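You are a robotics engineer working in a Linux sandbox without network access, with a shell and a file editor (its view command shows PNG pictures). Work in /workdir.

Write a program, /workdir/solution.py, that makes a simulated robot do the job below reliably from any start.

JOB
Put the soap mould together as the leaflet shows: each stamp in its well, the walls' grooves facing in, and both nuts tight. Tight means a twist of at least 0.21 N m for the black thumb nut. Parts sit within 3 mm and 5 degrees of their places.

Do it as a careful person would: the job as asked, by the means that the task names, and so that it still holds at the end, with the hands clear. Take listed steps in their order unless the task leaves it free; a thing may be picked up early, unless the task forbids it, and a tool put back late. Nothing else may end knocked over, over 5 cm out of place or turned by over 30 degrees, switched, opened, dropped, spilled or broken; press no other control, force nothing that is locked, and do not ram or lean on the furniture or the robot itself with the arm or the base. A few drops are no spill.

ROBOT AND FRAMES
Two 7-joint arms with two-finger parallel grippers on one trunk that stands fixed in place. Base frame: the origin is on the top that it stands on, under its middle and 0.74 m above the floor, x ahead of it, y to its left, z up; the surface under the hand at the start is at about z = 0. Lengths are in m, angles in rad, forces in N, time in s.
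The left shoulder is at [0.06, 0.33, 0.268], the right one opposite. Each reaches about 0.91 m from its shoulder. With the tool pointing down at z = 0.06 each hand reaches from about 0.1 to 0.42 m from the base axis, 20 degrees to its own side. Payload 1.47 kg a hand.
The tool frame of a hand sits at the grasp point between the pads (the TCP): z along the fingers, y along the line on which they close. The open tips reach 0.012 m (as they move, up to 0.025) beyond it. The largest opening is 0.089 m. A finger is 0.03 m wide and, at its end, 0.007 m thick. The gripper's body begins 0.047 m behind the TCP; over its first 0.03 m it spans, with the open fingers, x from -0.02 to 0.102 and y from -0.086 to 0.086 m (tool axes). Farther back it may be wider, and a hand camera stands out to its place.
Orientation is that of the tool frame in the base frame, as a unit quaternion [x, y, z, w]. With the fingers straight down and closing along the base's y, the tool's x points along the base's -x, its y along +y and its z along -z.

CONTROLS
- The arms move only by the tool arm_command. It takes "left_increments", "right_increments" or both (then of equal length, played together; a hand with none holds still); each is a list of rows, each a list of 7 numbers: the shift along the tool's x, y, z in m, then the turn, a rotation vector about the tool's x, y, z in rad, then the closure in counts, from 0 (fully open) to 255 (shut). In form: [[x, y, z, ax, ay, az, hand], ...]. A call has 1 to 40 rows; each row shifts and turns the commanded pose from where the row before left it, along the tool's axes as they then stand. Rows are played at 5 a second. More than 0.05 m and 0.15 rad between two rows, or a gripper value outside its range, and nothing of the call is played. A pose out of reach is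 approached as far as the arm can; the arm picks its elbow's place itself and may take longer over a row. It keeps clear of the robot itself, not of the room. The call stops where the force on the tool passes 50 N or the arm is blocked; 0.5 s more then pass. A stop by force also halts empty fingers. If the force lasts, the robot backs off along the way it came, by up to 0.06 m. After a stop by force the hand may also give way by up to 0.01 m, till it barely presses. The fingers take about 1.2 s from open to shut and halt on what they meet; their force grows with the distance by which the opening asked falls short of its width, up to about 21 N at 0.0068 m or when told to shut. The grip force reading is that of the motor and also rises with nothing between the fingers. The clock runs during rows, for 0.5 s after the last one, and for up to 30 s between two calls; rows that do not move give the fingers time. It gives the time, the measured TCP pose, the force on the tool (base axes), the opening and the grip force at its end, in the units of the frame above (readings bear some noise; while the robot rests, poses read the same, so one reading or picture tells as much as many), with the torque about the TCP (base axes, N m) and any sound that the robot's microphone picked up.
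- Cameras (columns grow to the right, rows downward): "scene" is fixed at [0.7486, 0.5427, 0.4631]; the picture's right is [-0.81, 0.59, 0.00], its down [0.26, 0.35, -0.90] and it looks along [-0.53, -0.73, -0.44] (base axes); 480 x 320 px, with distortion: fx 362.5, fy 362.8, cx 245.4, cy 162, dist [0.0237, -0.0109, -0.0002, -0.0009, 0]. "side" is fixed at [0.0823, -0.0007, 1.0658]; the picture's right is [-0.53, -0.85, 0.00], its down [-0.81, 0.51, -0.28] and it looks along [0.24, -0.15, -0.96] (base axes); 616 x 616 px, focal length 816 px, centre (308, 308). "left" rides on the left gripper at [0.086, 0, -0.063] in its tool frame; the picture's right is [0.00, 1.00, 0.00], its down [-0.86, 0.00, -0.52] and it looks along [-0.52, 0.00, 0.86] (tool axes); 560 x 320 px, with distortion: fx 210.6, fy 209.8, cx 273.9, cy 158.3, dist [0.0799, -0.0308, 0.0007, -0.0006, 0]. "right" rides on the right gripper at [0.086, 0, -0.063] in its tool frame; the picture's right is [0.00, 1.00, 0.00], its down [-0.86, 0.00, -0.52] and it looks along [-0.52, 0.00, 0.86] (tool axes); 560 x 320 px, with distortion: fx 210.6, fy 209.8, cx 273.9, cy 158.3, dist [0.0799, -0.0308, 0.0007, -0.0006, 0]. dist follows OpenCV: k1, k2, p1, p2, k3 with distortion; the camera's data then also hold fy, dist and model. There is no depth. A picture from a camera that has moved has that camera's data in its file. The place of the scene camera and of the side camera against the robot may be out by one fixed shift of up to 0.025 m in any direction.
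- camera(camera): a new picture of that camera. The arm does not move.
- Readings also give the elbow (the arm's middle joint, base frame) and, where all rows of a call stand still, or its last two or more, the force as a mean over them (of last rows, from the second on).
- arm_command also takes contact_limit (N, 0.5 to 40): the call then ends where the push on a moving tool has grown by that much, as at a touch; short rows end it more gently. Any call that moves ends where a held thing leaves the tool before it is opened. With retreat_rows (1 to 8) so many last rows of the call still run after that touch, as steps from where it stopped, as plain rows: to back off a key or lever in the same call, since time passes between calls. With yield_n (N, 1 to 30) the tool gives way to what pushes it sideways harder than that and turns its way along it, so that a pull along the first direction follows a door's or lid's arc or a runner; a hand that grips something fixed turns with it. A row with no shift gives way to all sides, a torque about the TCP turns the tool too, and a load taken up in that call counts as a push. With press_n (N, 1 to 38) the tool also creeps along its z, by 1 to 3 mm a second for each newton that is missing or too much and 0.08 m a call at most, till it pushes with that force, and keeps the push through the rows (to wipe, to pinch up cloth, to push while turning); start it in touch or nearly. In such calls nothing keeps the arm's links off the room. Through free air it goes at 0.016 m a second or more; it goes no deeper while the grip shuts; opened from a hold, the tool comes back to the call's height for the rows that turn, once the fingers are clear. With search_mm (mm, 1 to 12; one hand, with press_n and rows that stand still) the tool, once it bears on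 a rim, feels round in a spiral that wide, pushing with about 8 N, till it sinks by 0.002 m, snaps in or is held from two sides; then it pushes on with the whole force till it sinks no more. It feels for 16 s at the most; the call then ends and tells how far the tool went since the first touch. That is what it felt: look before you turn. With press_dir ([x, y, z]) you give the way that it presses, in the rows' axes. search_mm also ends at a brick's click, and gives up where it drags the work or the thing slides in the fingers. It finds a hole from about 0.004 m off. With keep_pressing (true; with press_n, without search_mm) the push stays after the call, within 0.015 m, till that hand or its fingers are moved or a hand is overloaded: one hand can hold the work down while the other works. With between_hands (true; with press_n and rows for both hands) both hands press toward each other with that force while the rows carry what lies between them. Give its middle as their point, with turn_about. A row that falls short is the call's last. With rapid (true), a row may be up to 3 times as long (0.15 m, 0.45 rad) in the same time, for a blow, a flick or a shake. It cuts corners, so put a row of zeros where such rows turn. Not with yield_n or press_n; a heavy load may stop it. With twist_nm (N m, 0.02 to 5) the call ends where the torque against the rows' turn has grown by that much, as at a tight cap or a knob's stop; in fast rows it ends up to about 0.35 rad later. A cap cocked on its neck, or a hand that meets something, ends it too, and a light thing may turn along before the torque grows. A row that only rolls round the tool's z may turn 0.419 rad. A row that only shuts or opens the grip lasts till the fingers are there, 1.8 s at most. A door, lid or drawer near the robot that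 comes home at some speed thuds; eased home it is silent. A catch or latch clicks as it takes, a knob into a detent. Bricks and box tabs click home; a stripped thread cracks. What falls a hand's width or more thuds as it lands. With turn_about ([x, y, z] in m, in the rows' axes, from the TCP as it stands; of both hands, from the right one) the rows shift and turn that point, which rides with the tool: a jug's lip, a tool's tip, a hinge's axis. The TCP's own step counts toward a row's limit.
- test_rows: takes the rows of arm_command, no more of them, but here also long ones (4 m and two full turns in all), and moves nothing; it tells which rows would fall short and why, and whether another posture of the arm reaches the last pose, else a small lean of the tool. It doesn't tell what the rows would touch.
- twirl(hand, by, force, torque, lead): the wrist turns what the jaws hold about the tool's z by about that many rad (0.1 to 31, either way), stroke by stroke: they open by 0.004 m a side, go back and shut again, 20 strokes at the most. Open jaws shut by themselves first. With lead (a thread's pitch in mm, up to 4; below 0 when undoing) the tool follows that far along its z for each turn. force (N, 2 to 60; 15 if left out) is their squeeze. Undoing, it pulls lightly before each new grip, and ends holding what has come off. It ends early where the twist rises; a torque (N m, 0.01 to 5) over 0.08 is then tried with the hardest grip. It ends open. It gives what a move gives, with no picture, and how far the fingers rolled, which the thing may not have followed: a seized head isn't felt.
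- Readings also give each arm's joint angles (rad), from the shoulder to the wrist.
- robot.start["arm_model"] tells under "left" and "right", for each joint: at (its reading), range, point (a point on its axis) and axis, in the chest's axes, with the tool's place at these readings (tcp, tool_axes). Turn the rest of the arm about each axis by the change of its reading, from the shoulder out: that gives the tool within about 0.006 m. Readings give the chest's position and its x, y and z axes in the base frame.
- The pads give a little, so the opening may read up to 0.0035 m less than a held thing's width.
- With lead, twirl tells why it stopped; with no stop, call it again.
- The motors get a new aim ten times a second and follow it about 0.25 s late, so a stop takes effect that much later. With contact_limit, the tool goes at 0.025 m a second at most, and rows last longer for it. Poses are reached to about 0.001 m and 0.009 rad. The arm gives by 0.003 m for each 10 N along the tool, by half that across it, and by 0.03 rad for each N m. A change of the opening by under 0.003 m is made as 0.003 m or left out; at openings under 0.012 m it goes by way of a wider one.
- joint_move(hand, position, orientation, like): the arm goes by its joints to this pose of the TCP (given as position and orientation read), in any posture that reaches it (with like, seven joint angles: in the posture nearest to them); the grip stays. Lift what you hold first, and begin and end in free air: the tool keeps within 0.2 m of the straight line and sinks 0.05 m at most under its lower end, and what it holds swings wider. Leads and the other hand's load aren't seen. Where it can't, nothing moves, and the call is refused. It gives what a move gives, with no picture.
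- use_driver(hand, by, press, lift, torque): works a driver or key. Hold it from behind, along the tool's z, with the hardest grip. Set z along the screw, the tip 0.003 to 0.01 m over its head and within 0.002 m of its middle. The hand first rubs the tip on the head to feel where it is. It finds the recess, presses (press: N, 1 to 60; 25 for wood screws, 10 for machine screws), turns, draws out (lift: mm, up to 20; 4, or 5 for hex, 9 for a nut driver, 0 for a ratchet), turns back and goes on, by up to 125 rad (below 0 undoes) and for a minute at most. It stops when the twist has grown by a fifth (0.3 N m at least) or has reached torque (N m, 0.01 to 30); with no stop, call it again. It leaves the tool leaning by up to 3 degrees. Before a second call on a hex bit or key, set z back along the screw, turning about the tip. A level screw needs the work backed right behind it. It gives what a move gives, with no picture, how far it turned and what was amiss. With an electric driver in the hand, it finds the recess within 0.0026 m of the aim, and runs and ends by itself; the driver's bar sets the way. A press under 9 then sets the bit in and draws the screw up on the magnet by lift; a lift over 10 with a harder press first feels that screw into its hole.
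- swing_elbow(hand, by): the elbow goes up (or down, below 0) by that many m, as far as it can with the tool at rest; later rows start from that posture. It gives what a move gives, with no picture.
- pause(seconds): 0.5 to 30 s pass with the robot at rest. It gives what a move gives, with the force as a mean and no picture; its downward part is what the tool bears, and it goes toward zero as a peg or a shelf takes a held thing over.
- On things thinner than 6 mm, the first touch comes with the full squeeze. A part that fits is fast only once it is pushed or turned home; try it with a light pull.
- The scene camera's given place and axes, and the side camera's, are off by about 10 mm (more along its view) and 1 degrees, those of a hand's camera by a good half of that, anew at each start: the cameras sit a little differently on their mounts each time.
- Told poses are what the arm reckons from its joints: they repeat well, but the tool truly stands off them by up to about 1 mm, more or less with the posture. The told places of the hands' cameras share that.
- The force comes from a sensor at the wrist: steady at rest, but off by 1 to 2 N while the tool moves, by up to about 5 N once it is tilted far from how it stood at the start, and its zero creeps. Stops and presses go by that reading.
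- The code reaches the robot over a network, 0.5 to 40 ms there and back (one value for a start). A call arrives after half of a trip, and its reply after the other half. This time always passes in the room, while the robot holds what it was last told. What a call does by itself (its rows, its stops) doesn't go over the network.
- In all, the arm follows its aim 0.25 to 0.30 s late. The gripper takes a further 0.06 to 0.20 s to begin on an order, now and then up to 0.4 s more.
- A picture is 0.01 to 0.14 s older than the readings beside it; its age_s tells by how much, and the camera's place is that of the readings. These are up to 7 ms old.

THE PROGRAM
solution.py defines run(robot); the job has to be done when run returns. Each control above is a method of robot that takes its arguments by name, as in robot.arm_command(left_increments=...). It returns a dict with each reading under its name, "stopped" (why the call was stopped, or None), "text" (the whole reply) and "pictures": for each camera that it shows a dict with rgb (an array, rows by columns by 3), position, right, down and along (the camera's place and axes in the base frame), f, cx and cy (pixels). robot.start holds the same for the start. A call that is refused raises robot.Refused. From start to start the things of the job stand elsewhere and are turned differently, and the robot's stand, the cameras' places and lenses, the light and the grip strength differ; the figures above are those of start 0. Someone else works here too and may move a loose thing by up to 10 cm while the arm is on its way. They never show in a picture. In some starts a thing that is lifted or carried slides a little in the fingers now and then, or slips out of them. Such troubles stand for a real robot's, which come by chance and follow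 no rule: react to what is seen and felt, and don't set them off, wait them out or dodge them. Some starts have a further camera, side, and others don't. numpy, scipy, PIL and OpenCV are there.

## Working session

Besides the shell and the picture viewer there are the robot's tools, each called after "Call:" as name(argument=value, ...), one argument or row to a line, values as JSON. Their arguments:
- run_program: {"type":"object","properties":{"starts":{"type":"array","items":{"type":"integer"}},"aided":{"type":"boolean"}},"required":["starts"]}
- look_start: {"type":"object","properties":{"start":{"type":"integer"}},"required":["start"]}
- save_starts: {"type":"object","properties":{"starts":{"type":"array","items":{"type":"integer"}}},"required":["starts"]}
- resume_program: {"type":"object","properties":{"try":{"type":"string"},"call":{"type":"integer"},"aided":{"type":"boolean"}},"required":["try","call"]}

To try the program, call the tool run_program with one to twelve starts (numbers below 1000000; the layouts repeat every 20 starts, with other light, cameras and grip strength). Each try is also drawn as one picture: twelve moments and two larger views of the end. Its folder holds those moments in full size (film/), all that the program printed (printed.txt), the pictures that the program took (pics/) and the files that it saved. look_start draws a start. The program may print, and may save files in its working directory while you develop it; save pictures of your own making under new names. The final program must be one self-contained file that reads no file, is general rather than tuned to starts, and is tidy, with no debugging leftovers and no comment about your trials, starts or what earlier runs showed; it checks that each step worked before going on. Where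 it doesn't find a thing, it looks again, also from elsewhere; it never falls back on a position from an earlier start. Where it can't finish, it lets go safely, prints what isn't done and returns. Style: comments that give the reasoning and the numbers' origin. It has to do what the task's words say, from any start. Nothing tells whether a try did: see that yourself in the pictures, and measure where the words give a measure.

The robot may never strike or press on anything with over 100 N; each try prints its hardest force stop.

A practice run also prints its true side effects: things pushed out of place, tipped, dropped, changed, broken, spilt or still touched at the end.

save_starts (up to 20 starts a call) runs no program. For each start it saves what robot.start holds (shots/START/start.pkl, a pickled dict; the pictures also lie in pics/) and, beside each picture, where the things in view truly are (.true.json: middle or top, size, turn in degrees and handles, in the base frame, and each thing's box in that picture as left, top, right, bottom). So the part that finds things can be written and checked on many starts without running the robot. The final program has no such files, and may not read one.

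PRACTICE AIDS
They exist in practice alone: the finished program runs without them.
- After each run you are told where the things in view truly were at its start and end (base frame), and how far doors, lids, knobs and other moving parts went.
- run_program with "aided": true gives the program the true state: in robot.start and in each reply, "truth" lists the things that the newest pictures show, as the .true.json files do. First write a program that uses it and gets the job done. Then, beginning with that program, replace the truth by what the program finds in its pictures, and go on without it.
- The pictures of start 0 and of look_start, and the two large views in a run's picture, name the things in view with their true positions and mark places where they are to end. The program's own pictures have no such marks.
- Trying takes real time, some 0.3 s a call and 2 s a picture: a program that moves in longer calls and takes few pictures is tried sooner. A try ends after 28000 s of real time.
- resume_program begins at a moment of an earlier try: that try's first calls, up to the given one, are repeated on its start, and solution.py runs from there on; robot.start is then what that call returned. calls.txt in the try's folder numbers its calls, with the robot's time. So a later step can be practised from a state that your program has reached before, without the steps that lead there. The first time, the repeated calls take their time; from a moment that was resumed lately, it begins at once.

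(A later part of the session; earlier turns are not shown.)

```bash
cd /workdir && cat src/50_hand.py
```

```text
# --------------------------------------------------------------------------------------
# Moving a hand
# --------------------------------------------------------------------------------------

CAMERA_IN_TOOL = np.array([[0.0, -0.8563, -0.5164, 0.086],
                           [1.0, 0.0, 0.0, 0.0],
                           [0.0, -0.5164, 0.8563, -0.063],
                           [0.0, 0.0, 0.0, 1.0]])
COUNTS = [255, 225, 200, 150, 100, 50, 0]                       # closure against opening, as read
OPENINGS = [0.0, 0.0101, 0.0187, 0.0367, 0.0538, 0.0722, 0.0889]
WIDE = OPENINGS[-1]
SAFE = 0.125            # above the studs with the nuts on them, the tallest things but the leaflet
ELBOW_OUT = 0.40        # the forearm stands 0.11 out from the elbow, and furniture may be near


class Mishap(Exception):
    """A step did not work out; the part is looked for anew and the step is tried again."""


class Impasse(Exception):
    """The job cannot go on."""


class Blocked(Mishap):
    """A hand did not get to a pose."""


class Slip(Mishap):
    def __init__(self, kind, pose):
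        super().__init__(f"the {kind.name} slipped out of the fingers")
        self.kind, self.pose = kind, pose


class Load:
    """A part in the fingers, with its pose in the tool's frame."""

    def __init__(self, kind, grip, pose):
        self.kind, self.grip, self.pose = kind, grip, pose

    def follow(self, view):
        """Corrects the pose if a picture shows that the part has slid; tells whether it has."""
        before, self.pose = self.pose, self.seen_in(view)
        return self.pose is not before

    def seen_in(self, view):
        """The pose that a picture shows; unless that clearly differs, the one that is known.

        One view tells little about depth. But between the pads a part can only sink and swing, and
        it is taken to have done the least that explains the picture. A disc's swing does no harm.
        """
        to_part, start = inv(self.pose), view.tool @ self.pose
        down, axis = to_part[:3, :3] @ unit(view.tool[2, :3] * [-1, 0, -1]), to_part[:3, 1]
        pads = apply(to_part, [0, 0, tip_reach(self.grip.width) - 8 * MM])
        # Besides, a plate may be gripped a little off its place, and a disc's rounded edges make it look farther off.
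        slack = -2.5 * unit(apply(inv(start), view.pose[:3, 3])) if self.kind.round else 0.8 * np.cross(down, axis)
        motions = np.array([np.r_[slack * MM, 0, 0, 0], np.r_[down * MM, 0, 0, 0],
                            np.r_[np.cross(pads, axis), axis] * DEG])

        def slid(slack, sink, swing):
            return shift(*pads) @ turn(axis, swing * DEG) @ shift(*-pads) @ step(np.dot([slack, sink], motions[:2]))

        def best(guesses, spreads):
            fits = [fit([view], self.kind.shape, start @ slid(*guess), [0.2 * MM] * 3 + [0.1 * DEG] * 3, (4, 3, 2, 1.5),
                        motions=motions * np.array(spreads)[:, None]) for guess in itertools.product(*guesses)]
            found = max(fits, key=lambda found: found.support * min(found.count, 0.8 * fits[0].count))
            return found.support, *np.linalg.lstsq(motions.T, six_of(inv(start) @ found.pose), rcond=None)[0][1:]

        still = best([(0, 1, -1), [0], [0]], [1, 0, 0])
        sunk = best([(0, 1, -1), (2, 4, 6, 8) + (-2, -4) * (self.kind is NUT), [0]], [1, 1.5, 0])
        swung = still if self.kind.round else best([[0], (1, -2, 4, 7), (3, -3, 6, -6, 9, -9, 12, -12)], [1, 1.5, 2])
        dev("  in hand", np.array(still), np.array(sunk), np.array(swung))  # dev
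        if swung[0] > max(still[0], sunk[0]) + 0.12 and abs(swung[2]) > 2.5:
            return self.pose @ slid(0, *swung[1:])
        # For a nut a small difference matters, and the touch on its stud will tell what to make of it.
        if self.kind is NUT:
            differs = sunk[0] > max(still[0] - 0.03, PLAUSIBLE)
        else:
            differs = sunk[0] > still[0] + 0.1 and sunk[1] > 2
        return self.pose @ slid(0, sunk[1], 0) if differs else self.pose


def raised(pose, height):
    return shift(z=height) @ pose


def way_out(tool):
    """The steepest way out from between the pads."""
    return unit(EZ - tool[2, 1] * tool[:3, 1])


def line(begin, end, pace=0.03, spin=0.12):
    """The poses of the rows that lead straight from one pose to another."""
    way, roll = end[:3, 3] - begin[:3, 3], six_of(inv(begin) @ end)[3:]
    count = int(np.ceil(max(np.linalg.norm(way) / pace, np.linalg.norm(roll) / spin, 1) - 1e-6))
    return [shift(*(t * way)) @ begin @ turn(roll, t) for t in np.arange(1, count + 1) / count]


def looking(at, yaw, lean, distance):
    """The tool pose that has a point in the middle of its picture. A lean raises the camera's side."""
    pose = pointing_down([0, 0, 0], yaw) @ turn(EY, lean)
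    camera = pose @ CAMERA_IN_TOOL
    return shift(*(np.asarray(at) - distance * camera[:3, 2] - camera[:3, 3])) @ pose


class Arm:
    """The joints of one arm. Left to itself, the arm swings its elbow out as the tool turns and
    does not mind the room, so long ways are gone by the joints, in postures chosen here."""

    def __init__(self, start, name):
        model = start["arm_model"][name]
        self.at, self.range, self.axes = (np.array(model[key], float) for key in ("at", "range", "axis"))
        self.points = np.array(model["point"]) + start["chest position"]
        self.tool = shift(*np.add(model["tcp"], start["chest position"]))
        self.tool[:3, :3] = Rotation.from_matrix(np.transpose(model["tool_axes"])).as_matrix()
        self.shoulder = self.points[0]
        self.side = np.sign(self.shoulder[1])
        # Elbow and wrist keep off their stops and off the straight line, so that rows can go on from there.
        self.range += [0.12, -0.12]
        self.range[3], self.range[5, 0] = (0.25, 3.12), 0.12

    def bearing(self, point):
        return np.arctan2(*(point[:2] - self.shoulder[:2])[::-1])

    def radius(self, point):
        return np.linalg.norm(point[:2] - self.shoulder[:2])

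    def outside(self, point, radius):
        """The point, moved away from the shoulder's axis if it is nearer than that."""
        return point + (point - self.shoulder) * [1, 1, 0] * max(0, radius / self.radius(point) - 1)

    def links(self, joints):
        """The joints' points and axes and the tool's pose at these angles."""
        motion, points, axes = np.eye(4), [], []
        for point, axis, angle in zip(self.points, self.axes, joints - self.at):
            points.append(motion[:3, :3] @ point + motion[:3, 3])
            axes.append(motion[:3, :3] @ axis)
            joint = turn(axis, angle)
            joint[:3, 3] = point - joint[:3, :3] @ point
            motion = motion @ joint
        return np.array(points), np.array(axes), motion @ self.tool

    def solve(self, pose, joints):
        """Newton steps to a pose with the third joint held; gives the angles or None."""
        joints, free = np.array(joints, float), [0, 1, 3, 4, 5, 6]
        for _ in range(25):
            points, axes, tool = self.links(joints)
            error = np.r_[pose[:3, 3] - tool[:3, 3], cv2.Rodrigues(pose[:3, :3] @ tool[:3, :3].T)[0].ravel()]
            if abs(error).max() < 1e-3:
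                joints = wrap(joints)
                return joints if ((self.range[:, 0] < joints) & (joints < self.range[:, 1])).all() else None
            rates = np.c_[np.cross(axes, tool[:3, 3] - points), axes][free]
            change = np.linalg.solve(rates @ rates.T + 1e-4 * np.eye(6), rates @ error)
            joints[free] += change / max(1, abs(change).max() / 0.6)
        return None

    def elbow_out(self, joints):
        return self.side * self.links(joints)[0][3, 1]

    def wrist_turn(self, pose):
        """About the last joint's angle: the way out from the shoulder against the camera's side."""
        sideways = pose[:3, 0] + np.cross(EZ, pose[:3, 1])
        return wrap(self.bearing(pose[:3, 3]) - np.arctan2(sideways[1], sideways[0]))

    def posture(self, pose, like=None):
        """The angles for a pose, with the elbow as in 'like' or as upright as may be; else None."""
        wrist = pose[:3, 3] - 0.2 * pose[:3, 2]
        # The robot refuses to take a hand this near to the other arm's shoulder.
        if min(self.radius(point * [1, -1, 1]) for point in (wrist, pose[:3, 3])) < 0.225:
            return None
        bearing = self.bearing(wrist)
        guesses = [[bearing, -0.2, swivel, 2.0, 0, 1.3, self.wrist_turn(pose)]
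                   for swivel in (0, 0.35, -0.35, 0.7, -0.7, 1.05, -1.05)]
        for guess in guesses if like is None else [like] + guesses:
            joints = self.solve(pose, guess)
            # Inwards the camera's pole stands between the arms.
            if joints is not None and 0.16 < self.elbow_out(joints) < ELBOW_OUT:
                return joints
        return None

    def route(self, begin, end, boxes, obstacles, splits=3):
        """Postures that lead from one to another, going straight in the joints, or None."""
        way = [begin + t * (end - begin) for t in np.linspace(0, 1, 13)]
        tools = [self.links(joints)[2] for joints in way]
        swept = [moved(boxes, tool) for tool in tools]
        # Nowhere on the way may things be much worse than they are at its ends.
        margins = np.array([(lowest(some) - SAFE + 0.01, clearance(some, obstacles) - 0.015,
                             ELBOW_OUT + 0.015 - self.elbow_out(joints)) for some, joints in zip(swept, way)])
        if (margins >= np.minimum(0, np.minimum(margins[0], margins[-1]) - 2 * MM)).all():
            return [end]
        for lift in (0.03, 0.09) if splits else ():
            middle = tools[6].copy()
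            middle[:3, 3] = self.outside((tools[0][:3, 3] + tools[-1][:3, 3]) / 2, 0.27) + lift * EZ
            between = self.posture(middle)
            first = between is not None and self.route(begin, between, boxes, obstacles, splits - 1)
            second = first and self.route(between, end, boxes, obstacles, splits - 1)
            if second:
                return first + second
        return None


class Hand(Arm):
    """An arm at work. Rows count from the commanded pose, so that is tracked as 'aim'."""

    def __init__(self, robot, name):
        super().__init__(robot.start, name)
        self.robot, self.name = robot, name
        self.closure = 0
        self.mount = np.eye(4)      # where the camera truly sits, against where it is told to
        self.load = None
        self.note(robot.start)
        self.aim = self.pose.copy()

    def note(self, reply):
        self.reply = reply
        self.pose = shift(*reply[self.name + "_position"])
        self.pose[:3, :3] = Rotation.from_quat(reply[self.name + "_orientation"]).as_matrix()
        self.joints = np.array(reply[self.name + "_joint angles"])
        self.opening = reply[self.name + "_opening"]
        self.force = np.array(reply.get(self.name + "_mean force", reply[self.name + "_ft_force"]))
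        self.torque = np.array(reply[self.name + "_wrist_torque"])  # dev
        return reply

    def check_load(self):
        if self.load and self.opening < 0.4 * self.load.grip.width:
            load, self.load = self.load, None
            raise Slip(load.kind, self.pose @ load.pose)

    def held(self):
        return moved(self.load.kind.shape.boxes, self.load.pose) if self.load else []

    def boxes(self):
        return gripper_boxes(self.opening) + self.held()

    def over(self, tool):
        """The pose above this one at which the hand and its load are at a safe height."""
        return raised(tool, max(0, SAFE - lowest(moved(self.boxes(), tool))))

    def rows(self, poses):
        steps = [[*map(float, six_of(inv(a) @ b)), self.closure] for a, b in zip([self.aim] + poses, poses)]
        return {self.name + "_increments": steps}

    def play(self, poses, **options):
        """Runs through the poses; tells whether it got to the end."""
        poses = [pose for begin, end in zip([self.aim] + poses, poses) for pose in line(begin, end)]
        for first in range(0, len(poses), 40):
            part = poses[first:first + 40]
            reply = self.note(self.robot.arm_command(**self.rows(part), **options))
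            done = not reply["stopped"] and "hand out of reach" not in reply["text"]
            if "row's line" in (reply["stopped"] or ""):
                passed = [self.aim] + [pose for begin, end in zip([self.aim] + part, part)
                                       for pose in line(begin, end, 0.2 * MM)]
                self.aim = min(passed, key=lambda pose: np.linalg.norm(pose[:3, 3] - self.pose[:3, 3]))
            else:
                self.aim = part[-1] if done else self.pose.copy()
            self.check_load()
            if not done:
                return False
        return True

    def move(self, target, pace=0.03, settle=0, **options):
        """Goes straight. The arm needs two rows at rest to settle for a picture."""
        return self.play(line(self.aim, target, pace) + [target] * settle, **options)

    def reaches(self, target):
        return "every row is in reach" in self.robot.test_rows(**self.rows(line(self.aim, target)))["text"]

    def rise(self):
        if lowest(moved(self.boxes(), self.aim)) < SAFE - 5 * MM:
            self.move(self.over(self.aim))

    def travel(self, target, obstacles, like=None):
        """Goes to a pose by way of a safe height."""
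        self.rise()
        end = self.posture(target, like)
        route = end is not None and self.route(self.joints, end, self.boxes(), obstacles)
        if not route:
            raise Blocked(f"the {self.name} hand has no way to {target[:3, 3].round(2)}")
        for joints in route:
            pose = target if joints is end else self.links(joints)[2]
            try:
                reply = self.note(self.robot.joint_move(
                    hand=self.name, position=pose[:3, 3].tolist(), like=joints.tolist(),
                    orientation=Rotation.from_matrix(pose[:3, :3]).as_quat().tolist()))
            except self.robot.Refused as refusal:
                raise Blocked(f"the {self.name} hand may not go to {pose[:3, 3].round(2)}: {refusal}")
            self.aim = self.pose.copy() if reply["stopped"] else pose
            self.check_load()
            if reply["stopped"]:
                raise Blocked(f"the {self.name} hand was stopped: {reply['stopped']}")

    def open_to(self, width):
        self.load = None
        self.closure = int(round(np.interp(width, OPENINGS, COUNTS)))
        self.play([self.aim])

    def twirl(self, **options):
        reply = self.note(self.robot.twirl(hand=self.name, **options))
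        self.aim, self.closure = self.pose.copy(), int(np.interp(self.opening, OPENINGS, COUNTS))
        return reply

    def look(self):
        return View(self.robot.camera(camera=self.name)["pictures"][self.name], self)
```

```bash
cd /workdir && cat src/30_find.py
```

```text
# --------------------------------------------------------------------------------------
# Finding things
# --------------------------------------------------------------------------------------

TABLE = np.array([[0.05, 0.62], [-0.72, 0.66]])     # the ranges of x and y that the hands reach
SURE, PLAUSIBLE, DOUBTFUL = 0.6, 0.45, 0.3      # for the share of a thing's edges that are seen
PLAIN = 0.016                           # a motif's lines are over 3 % darker even if blurred, grain about 1 %
LEVEL = [8 * MM, 8 * MM, 0.3 * MM, 0.1 * DEG, 0.1 * DEG, 3 * DEG]   # spread of what stands on the table


def levelled(pose, height):
    return shift(*pose[:2, 3], height) @ turn(EZ, yaw_of(pose))


def squared(pose):
    """The nearest pose that has one of its axes upright."""
    up = pose[2, :3]
    axis = np.sign(up) * (np.arange(3) == abs(up).argmax())
    return pose @ turn(unit(np.cross(axis, up)), np.arccos(min(axis @ up, 1)))


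def around(point, kinds):
    """The area in which a part that was at a point may be now; things get moved by up to 0.1 m."""
    reach = 0.14 + max(kind.length for kind in kinds) / 2
    return np.clip(np.add.outer(point[:2], [-reach, reach]), *TABLE.T[:, :, None])


def find_base(views, area=TABLE):
    """The best fit of the base in any one view. A camera not yet calibrated is off by some 7 mm along
    its view, so the base may seem to stand higher or lower; over three times that is allowed for."""
    points, tangents, weights = BASE.outline(np.eye(4))
    starts = []
    for view, lift in itertools.product(views, np.arange(-24, 25, 8) * MM):
        plan = Plan([view], shift(z=BASE_TOP + lift), area, 4 * MM)
        score, yaws = plan.match((points, tangents, np.ones_like(weights)), np.arange(0, 180, 3) * DEG)
        starts += [(score, view, pose) for score, pose in plan.peaks(score, yaws, 0.1, 2)]
    fits = [fit([view], BASE, pose, [8 * MM] * 3 + [1 * DEG] * 3, (5, 4, 3, 2, 1.5))
            for _, view, pose in sorted(starts, key=lambda start: -start[0])[:8 + 2 * len(views)]]
    return max(fits, key=lambda found: found.support * min(found.count, 200), default=None)


def calibrate(hand, views, base):
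    """Fits a hand's camera mount to the base; gives the base's fit.

    A fit only draws in edges that are a few pixels off. So the base is first found in each view by
    itself, and the fit to all of them starts from the mount that makes these finds agree.
    """
    corners, sights = BASE.boxes[-1].corners(), []
    for view in views:
        found = find_base([view], np.add.outer(base[:2, 3], [-0.19, 0.19]))
        if found and found.support > SURE:
            pose = found.pose @ turn(EZ, np.pi * (found.pose[:3, 0] @ base[:3, 0] < 0))
            sights.append((view, apply(inv(view.pose) @ pose, corners)))

    def poses(unknown):
        return step(unknown[:6] * MOUNT_SPREAD), levelled(base, BASE_TOP) @ step(unknown[6:] * LEVEL)

    def errors(unknown):
        mount, pose = poses(unknown)
        return np.concatenate([unknown] + [(apply(inv(view.told @ mount) @ pose, corners) - seen).ravel() / (2 * MM)
                                           for view, seen in sights])

    hand.mount, pose = poses(optimize.least_squares(errors, np.zeros(12), loss="cauchy").x)
    for _ in range(2):
        found = fit(views, BASE, levelled(pose, BASE_TOP), LEVEL, (6, 4, 3, 2, 1.5, 1.5), mount_of=hand)
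        pose = found.pose
    return found


def find_leaflet(views):
    """The leaflet's pose, or None. It leans back by 30 degrees somewhere ahead of the base."""
    starts = []
    for foot in np.arange(0.38, 0.62, 0.008):
        plan = Plan(views, shift(foot) @ LEAFLET_SLOPE, [(-0.02, 0.32), (-0.55, 0.45)], 4 * MM)
        starts += plan.peaks(*plan.match(LEAFLET.outline(np.eye(4)), np.arange(-8, 9, 2) * DEG), 0.15, 1)
    fits = [fit(views, LEAFLET, pose, [10 * MM] * 3 + [2 * DEG] * 3)
            for _, pose in sorted(starts, key=lambda start: -start[0])[:3]]
    best = max(fits, key=lambda found: found.support, default=None)
    return best.pose if best and best.support > 0.3 else None


def find_fixture(views, shape, height):
    """The boxes of something that stands on the table with its outline at a height, if it is to be seen."""
    plan = Plan(views, shift(z=height), TABLE, 3 * MM)
    starts = plan.peaks(*plan.match(shape.outline(np.eye(4)), np.arange(0, 180, 2) * DEG), 0.15, 3)
    fits = [fit(nearest_views(views, pose[:3, 3]), shape, pose @ turn(EZ, half), LEVEL)
            for _, pose in starts for half in (0, np.pi)]
    best = max(fits, key=lambda found: found.support, default=None)
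    dev("fixture", [round(s[0], 2) for s in starts], [round(f.support, 2) for f in fits], best and best.pose)  # dev
    return moved(shape.boxes, best.pose) if best and best.support > PLAUSIBLE else []


class Thing:
    """A part where it was seen; 'quality' tells how well its edges and its colour were there."""

    def __init__(self, kind, pose, quality=1.0, count=0.0):
        self.kind, self.pose, self.quality, self.count = kind, pose, quality, count
        self.failures = 0

    @property
    def place(self):
        return self.pose[:3, 3]

    @property
    def tilt(self):
        return np.arccos(min(abs(self.pose[2, 2]), 1))

    @property
    def underside(self):
        return self.place[2] - self.kind.below_middle(self.pose)

    def boxes(self):
        return moved(self.kind.shape.boxes, self.pose)


def nearest_views(views, point, most=6):
    """The closest views that show a point, all of one hand, as the arms disagree by a little."""
    views = sorted((view for view in views if view.shows(view.project(point[None]), 10)[0]
                    and (point - view.pose[:3, 3]) @ view.pose[:3, 2] > 0),
                   key=lambda view: np.linalg.norm(view.pose[:3, 3] - point))
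    by_hand = [[view for view in views if view.hand is hand][:most] for hand in {view.hand for view in views}]
    return max(by_hand, default=[],
               key=lambda some: sum(np.linalg.norm(view.pose[:3, 3] - point) ** -2 for view in some))


def colour_share(views, kind, pose, others=()):
    # The points lie under the top of a part that stands, and in the middle of one that lies on its side.
    points = apply(pose, kind.core * [1, 1, pose[2, 2] ** 2])
    points = points[points[:, 2] >= np.median(points[:, 2]) - 2 * MM]
    hits = []
    for view in views:
        pixels = view.project(points)
        keep = view.shows(pixels)
        for box in others:
            keep &= ~box.hides(points, view.pose[:3, 3])
        hits += list(kind.coloured(view.sample(pixels[None]))[0, keep])
    return np.mean(hits) if hits else 0.0


def relief(views, stamp):
    """How deep the fine dark lines on a stamp's upper face are in the best view, as a share of its brightness."""
    x, y = np.meshgrid(*[np.arange(-14, 14.1, 0.5) * MM] * 2)
    pose = disc_pose(stamp, EZ)
    grid, inner = np.float32(apply(pose, np.stack([x, y, 0 * x + 6.5 * MM], -1))), np.hypot(x, y) < 10 * MM
    depths = []
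    for view in views:
        image, seen = view.from_above(grid)
        if seen.all() and unit(view.pose[:3, 3] - stamp.place) @ pose[:3, 2] > 0.5:
            # Petals are outlined by lines under 6 mm wide; the edges of shadows leave no trace in this.
            lines = cv2.morphologyEx(cv2.GaussianBlur(np.log(image.mean(-1) + 5), (0, 0), 1.8), cv2.MORPH_BLACKHAT,
                                     cv2.getStructuringElement(cv2.MORPH_ELLIPSE, (13, 13)))
            depths.append(np.percentile(lines[inner], 96))
    dev("  relief", np.array(depths) * 100)  # dev
    return max(depths, default=np.inf)


def close_to(place, kind, boxes):
    """The boxes that might hide some of a part at a place."""
    return [box for box in boxes
            if np.linalg.norm(box.pose[:3, 3] - place) < np.linalg.norm(box.half) + kind.length / 2 + 0.08]


def examine(views, kind, start, spread, others=(), reaches=(5, 3.5, 2.5, 2, 1.5), motions=()):
    """Fits a part near a start pose, either way round."""
    others = close_to(start[:3, 3], kind, others)
    fits = [fit(views, kind.shape, start @ twin, spread, reaches, others, motions=motions) for twin in kind.twins]
    # Grooves and slots that are there count for a way round, missing ones against it. But a part
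    # is upside down only if it has fallen.
    best = max(fits, key=lambda found: found.support + 0.04 * found.pose[2, 2] if kind.round else
               (found.support - PLAUSIBLE) * found.count / (fits[0].count + 1) + 0.0125 * found.pose[2, 2])
    colour = min(1, colour_share(views, kind, best.pose, others) / 0.6)
    return Thing(kind, best.pose, best.support * colour, best.count)


def least_quality(kind):
    """What a close look has to show for a part to be believed. Wooden edges are all over the table."""
    return SURE if kind in (LONG_WALL, SHORT_WALL) else PLAUSIBLE


def rests(kind):
    """The ways a part may lie, the likelier first: its attitudes and the heights of its top.

    It lies on the table or on the felt of the tray or rack, 8 mm higher; the bar also on its
    supports. Discs that are tilted or on edge are tried from wherever their colour shows.
    """
    floors = np.array([16, 8, 0] if kind is BAR else [8, 0]) * MM
    attitudes = [np.eye(4)] + ([turn(EX, np.pi / 2)] if kind.height > kind.width else [])
    return [(attitude, floors + 2 * kind.below_middle(attitude)) for attitude in attitudes]


def mean_at(volume, offsets):
    """For each cell, the mean of the cells at these offsets from it."""
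    total = np.zeros_like(volume)
    for offset in offsets:
        here, there = (tuple(slice(max(way * cells, 0), count + min(way * cells, 0))
                             for cells, count in zip(offset, volume.shape)) for way in (-1, 1))
        total[here] += volume[there]
    return total / len(offsets)


class Search:
    """Looks for parts in an area of the table, in the given views. A thorough search allows for
    parts that have fallen, and may lie at any slant on the mould or on each other."""

    def __init__(self, views, area=TABLE, thorough=False):
        self.views, self.area, self.thorough, self.plans = views, area, thorough, {}

    def plan(self, height):
        level = round(height / (2 * MM))
        if level not in self.plans:
            self.plans[level] = Plan(self.views, shift(z=level * 2 * MM), self.area, 1.5 * MM)
        return self.plans[level]

    def colours(self, kind, plan, radius):
        return cv2.GaussianBlur(plan.mean(kind.coloured), (0, 0), radius / plan.pitch)

    def outlines(self, kind, attitude, tops):
        down = shift(z=-kind.below_middle(attitude)) @ attitude
        yaws = [0] if kind.round else np.arange(0, np.pi, 6 * MM / kind.length)
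        starts = []
        for top in tops:
            plan = self.plan(top)
            score, yaw = plan.match(kind.shape.outline(down), yaws)
            colour = np.minimum(1, 2 * self.colours(kind, plan, 6 * MM if kind.round else 1.5 * MM))
            starts += [(score, shift(z=top - pose[2, 3]) @ pose @ down)
                       for score, pose in plan.peaks(score * colour, yaw, 0.2, 8)]
        return [pose for _, pose in sorted(starts, key=lambda start: -start[0])]

    def blobs(self, kind):
        """Places where a disc's colour stands out, the clearest first. Felt has the nut's colour but is less dark."""
        peaks = []
        for height in (0.016, 0.044, 0.06, 0.086) if self.thorough else (0.016,):
            plan = self.plan(height)
            score = self.colours(kind, plan, 6 * MM)
            if kind is NUT:
                bright = plan.mean(lambda image: np.log(image.max(-1) + 10))
                inner, outer = (cv2.GaussianBlur(bright, (0, 0), radius / plan.pitch) for radius in (6 * MM, 18 * MM))
                score = score * (outer - inner) * (plan.count > 1)
            else:
                score = score - self.colours(kind, plan, 18 * MM)
            peaks += plan.peaks(score, 0 * score, 0.08, 8)
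        return [pose for _, pose in sorted(peaks, key=lambda peak: -peak[0])]

    def tumbled(self, kind, place, others):
        """The best fit of a disc at any tilt. Its shadow may have drawn the place aside by some 10 mm."""
        views, spread = nearest_views(self.views, place), [6 * MM] * 3 + [15 * DEG] * 3
        others = close_to(place, kind, others)

        def best(places, tilts):
            starts = [shift(*place) @ turn(EZ, yaw * DEG) @ turn(EX, tilt * DEG) @ twin for twin in kind.twins
                      for place in places for tilt, turns in tilts for yaw in 45 * np.arange(turns)]
            fits = sorted((fit(views[:4], kind.shape, start, spread, (5, 3.5, 2.5), others) for start in starts),
                          key=lambda found: -found.support)
            return max((examine(views, kind, found.pose, spread, others, (3, 2, 1.5)) for found in fits[:3]),
                       key=lambda thing: thing.quality)

        thing = best([place], ((0, 1), (25, 8), (55, 8), (90, 4)))
        if self.thorough and DOUBTFUL < thing.quality < SURE:
            ring = [place + apply(turn(EZ, yaw * DEG), 9 * MM * EX) for yaw in range(0, 360, 60)]
            thing = max(thing, best(ring, ((0, 1), (90, 4))), key=lambda thing: thing.quality)
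        return thing

    def strewn(self, kind, others):
        """Poses at any slant in which a long part would explain edges in the views: three long ones,
        which unlike the table's grain do not go on beyond it, and one across each end."""
        cell = np.array([4, 3, 3]) * MM
        plans = [Plan(self.views, shift(z=z), self.area, cell[1], 0.3) for z in np.arange(0, 0.115, cell[0])]
        stack = np.array([plan.edges * np.minimum(1, 2 * cv2.dilate(plan.mean(kind.coloured), None))
                          for plan in plans], np.complex64)
        places = np.array([plan.grid for plan in plans])
        for box in others:
            stack[box.grown(2 * MM).holds(places)] = 0

        def cells(points):
            return np.int32((points[..., [2, 0, 1]] / cell).round())

        def along(edges, way):
            return -(edges * np.complex64(np.exp(-2j * np.arctan2(way[1], way[0])))).real

        inner = np.linspace(-0.42, 0.42, 13) * kind.length
        beyond = np.outer([-1, 1], kind.length / 2 + np.array([0.01, 0.02, 0.03])).ravel()
        section = np.array([(0, a, b) for a in (-0.5, 0.5) for b in (-0.5, 0.5)]) * kind.size
        starts = []
        for yaw, slope in itertools.product(np.arange(0, np.pi, 9 * MM / kind.length), np.arange(-36, 37, 4) * DEG):
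            heading = turn(EZ, yaw) @ turn(EY, slope)
            axis = heading[:3, 0]
            lengthwise = along(stack, axis)
            lines = mean_at(lengthwise, cells(np.outer(inner, axis)))
            if lines.max() < 0.25:      # most directions have no long edge at all
                continue
            lines -= 0.7 * np.maximum(0, mean_at(lengthwise, cells(np.outer(beyond, axis))))
            for roll in np.arange(0, 180, 15) * DEG:
                attitude = heading @ turn(EX, roll)
                *sides, top = sorted(apply(attitude, section), key=lambda corner: corner[2])[1:]
                score = mean_at(lines, cells(np.array(sides + [top])))
                likely = np.argwhere(score >= 0.75 * score.max())
                across = max(sides - top, key=lambda way: np.hypot(*way[:2]))
                ends = np.array([top + t * across + end * kind.length * axis
                                 for t in (0.25, 0.5, 0.75) for end in (-0.5, 0.5)])
                ends = (likely[:, None] + cells(ends)).clip(0, np.array(stack.shape) - 1)
                weight = np.hypot(*across[:2]) / 0.065
                score = (score[tuple(likely.T)] + weight * along(stack[tuple(ends.T)], across).mean(0)) / (1 + weight)
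                starts.append((score.max(), shift(*places[tuple(likely[score.argmax()])]) @ attitude))
        kept = []
        for _, pose in sorted(starts, key=lambda start: -start[0]):
            if len(kept) < 30 and all(distance(pose, other, 0.04) > 0.014 for other in kept):
                kept.append(pose)
        return kept

    def slanted(self, kind, starts, others):
        """The best fits of a long part from rough poses. Its parallel edges let a fit catch on the
        wrong ones, so the better fits are nudged in every way until they get no better."""
        spread = [8 * MM, 4 * MM, 4 * MM, 10 * DEG, 3 * DEG, 3 * DEG]
        nudges = [step(size * way) for way in np.diag([7 * MM, 4 * MM, 4 * MM, 15 * DEG, 3 * DEG, 3 * DEG])
                  for size in (-2, -1, 1, 2)]

        def tried(starts):
            things = [examine(nearest_views(self.views, start[:3, 3], 4), kind, start, spread, others,
                              (5, 3.5, 2.5, 1.5)) for start in starts]
            return sorted(things, key=lambda thing: -thing.quality)

        for thing in tried(starts)[:5]:
            for _ in range(4):
                better = tried(thing.pose @ nudge for nudge in nudges)[0]
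                if better.quality < thing.quality + 0.02:
                    break
                thing = better
            yield thing

    def find(self, kind, count, others):
        """Up to 'count' parts of a kind that lie clear of the boxes in 'others', the best first."""
        found = []

        def free(thing):
            if not self.thorough:
                return clearance(thing.boxes(), others) > -3 * MM and -6 * MM < thing.underside < 0.03
            # The boxes have no grooves, slots or corners for a fallen part to get into, so some overlap is allowed.
            inside = np.any([box.holds(apply(thing.pose, kind.core)) for box in others], 0)
            return inside.mean() < 0.3 and -6 * MM < thing.underside < 0.1

        def best(least):
            kept = []
            for thing in sorted(found, key=lambda thing: -thing.quality):
                if thing.quality > least and all(clearance(thing.boxes(), other.boxes()) > -3 * MM for other in kept):
                    kept.append(thing)
            return kept[:count]

        for attitude, tops in rests(kind):
            if len(best(SURE)) < count:
                tilt = 15 * DEG if kind.round else 4 * DEG
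                starts = [start for start in self.outlines(kind, attitude, tops) if free(Thing(kind, start))]
                found += filter(free, (examine(nearest_views(self.views, start[:3, 3]), kind, start,
                                               [4 * MM] * 3 + [tilt] * 3, others) for start in starts[:2 * count + 4]))
        if kind.round and (self.thorough or len(best(SURE)) < count):
            sure = [box for thing in best(SURE) for box in thing.boxes()]
            places = [pose[:3, 3] for pose in self.blobs(kind) if clearance([Box(pose, [MM] * 3)], others + sure) > 0]
            most = count + (8 if self.thorough else 2)
            found += filter(free, (self.tumbled(kind, place, others) for place in places[:most]))
        elif self.thorough:
            found += filter(free, self.slanted(kind, self.strewn(kind, others), others))
        self.found = found  # dev
        return best(DOUBTFUL)


def disc_pose(disc, towards=None):
    """A disc's pose with its x level, and turned over if its z points away from 'towards'."""
    normal = disc.pose[:3, 2] * (1 if towards is None or disc.pose[:3, 2] @ towards >= 0 else -1)
    yaw = np.arctan2(normal[0], -normal[1]) if abs(normal[2]) < np.cos(0.5 * DEG) else 0
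    return shift(*disc.place) @ turn(EZ, yaw) @ turn(EX, np.arccos(np.clip(normal[2], -1, 1)))
```

```bash
cd /workdir && for r in 032 033 034 035; do echo == $r; cat runs/${r}_start214/solution.py | head -20; head -c 600 runs/${r}_start214/printed.txt; tail -3 runs/${r}_start214/calls.txt | cut -c1-200; done; sed -n 630,645p runs/030_start214/calls.txt | cut -c1-250
```

```text
== 032
import numpy as np
def run(robot):
    s=robot.start
    print({k:v for k,v in s.items() if k.startswith('right') or k in('t','stopped','sound')}); print(s.get('text','')[:900])
    for c in ('scene','side','right'):
        r=robot.camera(camera=c)
        print(c,[(t['name'],t['centre'],t['yaw'],t['tilt']) for t in r.get('truth',[]) if 'nut' in t['name'] or 'bar' in t['name']])
{'stopped': None, 't': 989.9, 'right_position': [0.2982, -0.2032, 0.1983], 'right_orientation': [0.806, 0.591, -0.003, -0.035], 'right_ft_force': [0.0, -1.9, 0.0], 'right_wrist_torque': [0.27, 0.02, -0.02], 'right_opening': 0.0888, 'right_finger_force': 0.1, 'right_joint angles': [0.431, -0.677, 0.005, 2.709, 0.079, 1.131, -0.866], 'right_elbow': [-0.0701, -0.3889, 0.5289]}
t: 989.9
left_position: [0.2696, 0.4402, 0.3598]
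left_orientation: [1.0, 0.001, 0.0, -0.002]
left_ft_force: [-0.4, 0.3, 0.6]
left_wrist_torque: [-0.04, -0.05, 0.0]
left_opening: 0.0884
left_finger_force: 0.1
left_joint angl690 989.9 s camera
691 989.9 s camera
692 989.9 s camera
== 033
import numpy as np
def run(robot):
    s=robot.start
    print({k:v for k,v in s.items() if k.startswith('right') or k in('t','stopped','sound')}); print(s.get('text','')[:900])
    for c in ('scene','side','right'):
        r=robot.camera(camera=c)
        print(c,[(t['name'],t['centre'],t['yaw'],t['tilt']) for t in r.get('truth',[]) if 'nut' in t['name'] or 'bar' in t['name']])
{'stopped': None, 't': 909.3, 'right_position': [0.2486, -0.4878, 0.1601], 'right_orientation': [0.984, -0.022, -0.007, -0.177], 'right_ft_force': [0.2, -1.4, -1.6], 'right_wrist_torque': [0.18, 0.07, 0.03], 'right_opening': 0.0144, 'right_finger_force': 27.1, 'right_joint angles': [-0.876, -0.469, -0.014, 2.67, 0.225, 1.232, -0.948], 'right_elbow': [0.0049, -0.2649, 0.5529], "right joints allow a turn about the tool's z of": [5.236, -3.491]}
t: 909.3
left_position: [0.2696, 0.4402, 0.3598]
left_orientation: [1.0, 0.001, 0.0, -0.002]
left_ft_force: [-0.5, 0.3, 0.5]
left_wrist_torque: [-0.05, -641 909.3 s camera
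642 909.4 s camera
643 909.4 s camera
== 034
import numpy as np
def run(robot):
    s=robot.start
    print({k:v for k,v in s.items() if k.startswith('right') or k in('t','stopped','sound')}); print(s.get('text','')[:900])
    for c in ('scene','side','right'):
        r=robot.camera(camera=c)
        print(c,[(t['name'],t['centre'],t['yaw'],t['tilt']) for t in r.get('truth',[]) if 'nut' in t['name'] or 'bar' in t['name']])
{'stopped': None, 't': 906.2, 'right_position': [0.2491, -0.4881, 0.0354], 'right_orientation': [0.984, -0.025, -0.009, -0.178], 'right_ft_force': [0.1, -1.7, 0.5], 'right_mean force': [0.2, -1.3, 0.12], 'right_wrist_torque': [0.17, 0.19, 0.06], 'right_opening': 0.014, 'right_finger_force': 26.8, 'right_joint angles': [-0.824, -0.108, -0.026, 2.796, 0.328, 0.759, -1.075], 'right_elbow': [0.073, -0.346, 0.5649], "right joints allow a turn about the tool's z of": [4.189, -1.92]}
t: 906.2
left_position: [0.2696, 0.4402, 0.3598]
left_orientation: [1.0, 0.001, 0.0, -0.002]
left_ft_force: [-0.4, 0.2639 906.2 s camera
640 906.2 s camera
641 906.3 s camera
== 035
def run(robot):
    s=robot.start
    print({k:v for k,v in s.items() if not k.startswith(('left','chest')) and k not in('text','pictures','truth','arm_model')})
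    r=robot.camera(camera='side'); robot.camera(camera='right')
    print([(t['name'],t['centre'],t['yaw'],t['tilt']) for t in r.get('truth',[]) if 'nut' in t['name'] or 'bar' in t['name']])
{'stopped': None, 't': 908.0, 'right_position': [0.249, -0.4886, 0.0654], 'right_orientation': [0.984, -0.022, -0.007, -0.177], 'right_ft_force': [0.3, -1.3, -1.7], 'right_wrist_torque': [0.18, 0.08, 0.04], 'right_opening': 0.0144, 'right_finger_force': 27.1, 'right_joint angles': [-0.833, -0.22, -0.031, 2.786, 0.284, 0.874, -1.033], 'right_elbow': [0.0499, -0.3219, 0.5649], "right joints allow a turn about the tool's z of": [4.189, -2.094], 'head pan, tilt': [-0.269, 1.049]}
[('clamp bar', [0.262, -0.481, 0.044], -3.0, 18), ('black thumb nut', [0.27, -0.309, 0.017], -174.0, 180)]
639 908.0 s arm_command
640 908.0 s camera
641 908.0 s camera
630 898.9 s joint_move
631 898.9 s test_rows
632 900.3 s arm_command
633 900.3 s camera
634 901.8 s arm_command
635 901.8 s camera
636 902.7 s arm_command
637 904.9 s arm_command
638 906.2 s arm_command
639 908.0 s arm_command
640 909.3 s arm_command
641 911.2 s joint_move
642 912.6 s joint_move
643 913.6 s arm_command
644 913.6 s camera
645 915.3 s arm_command
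```

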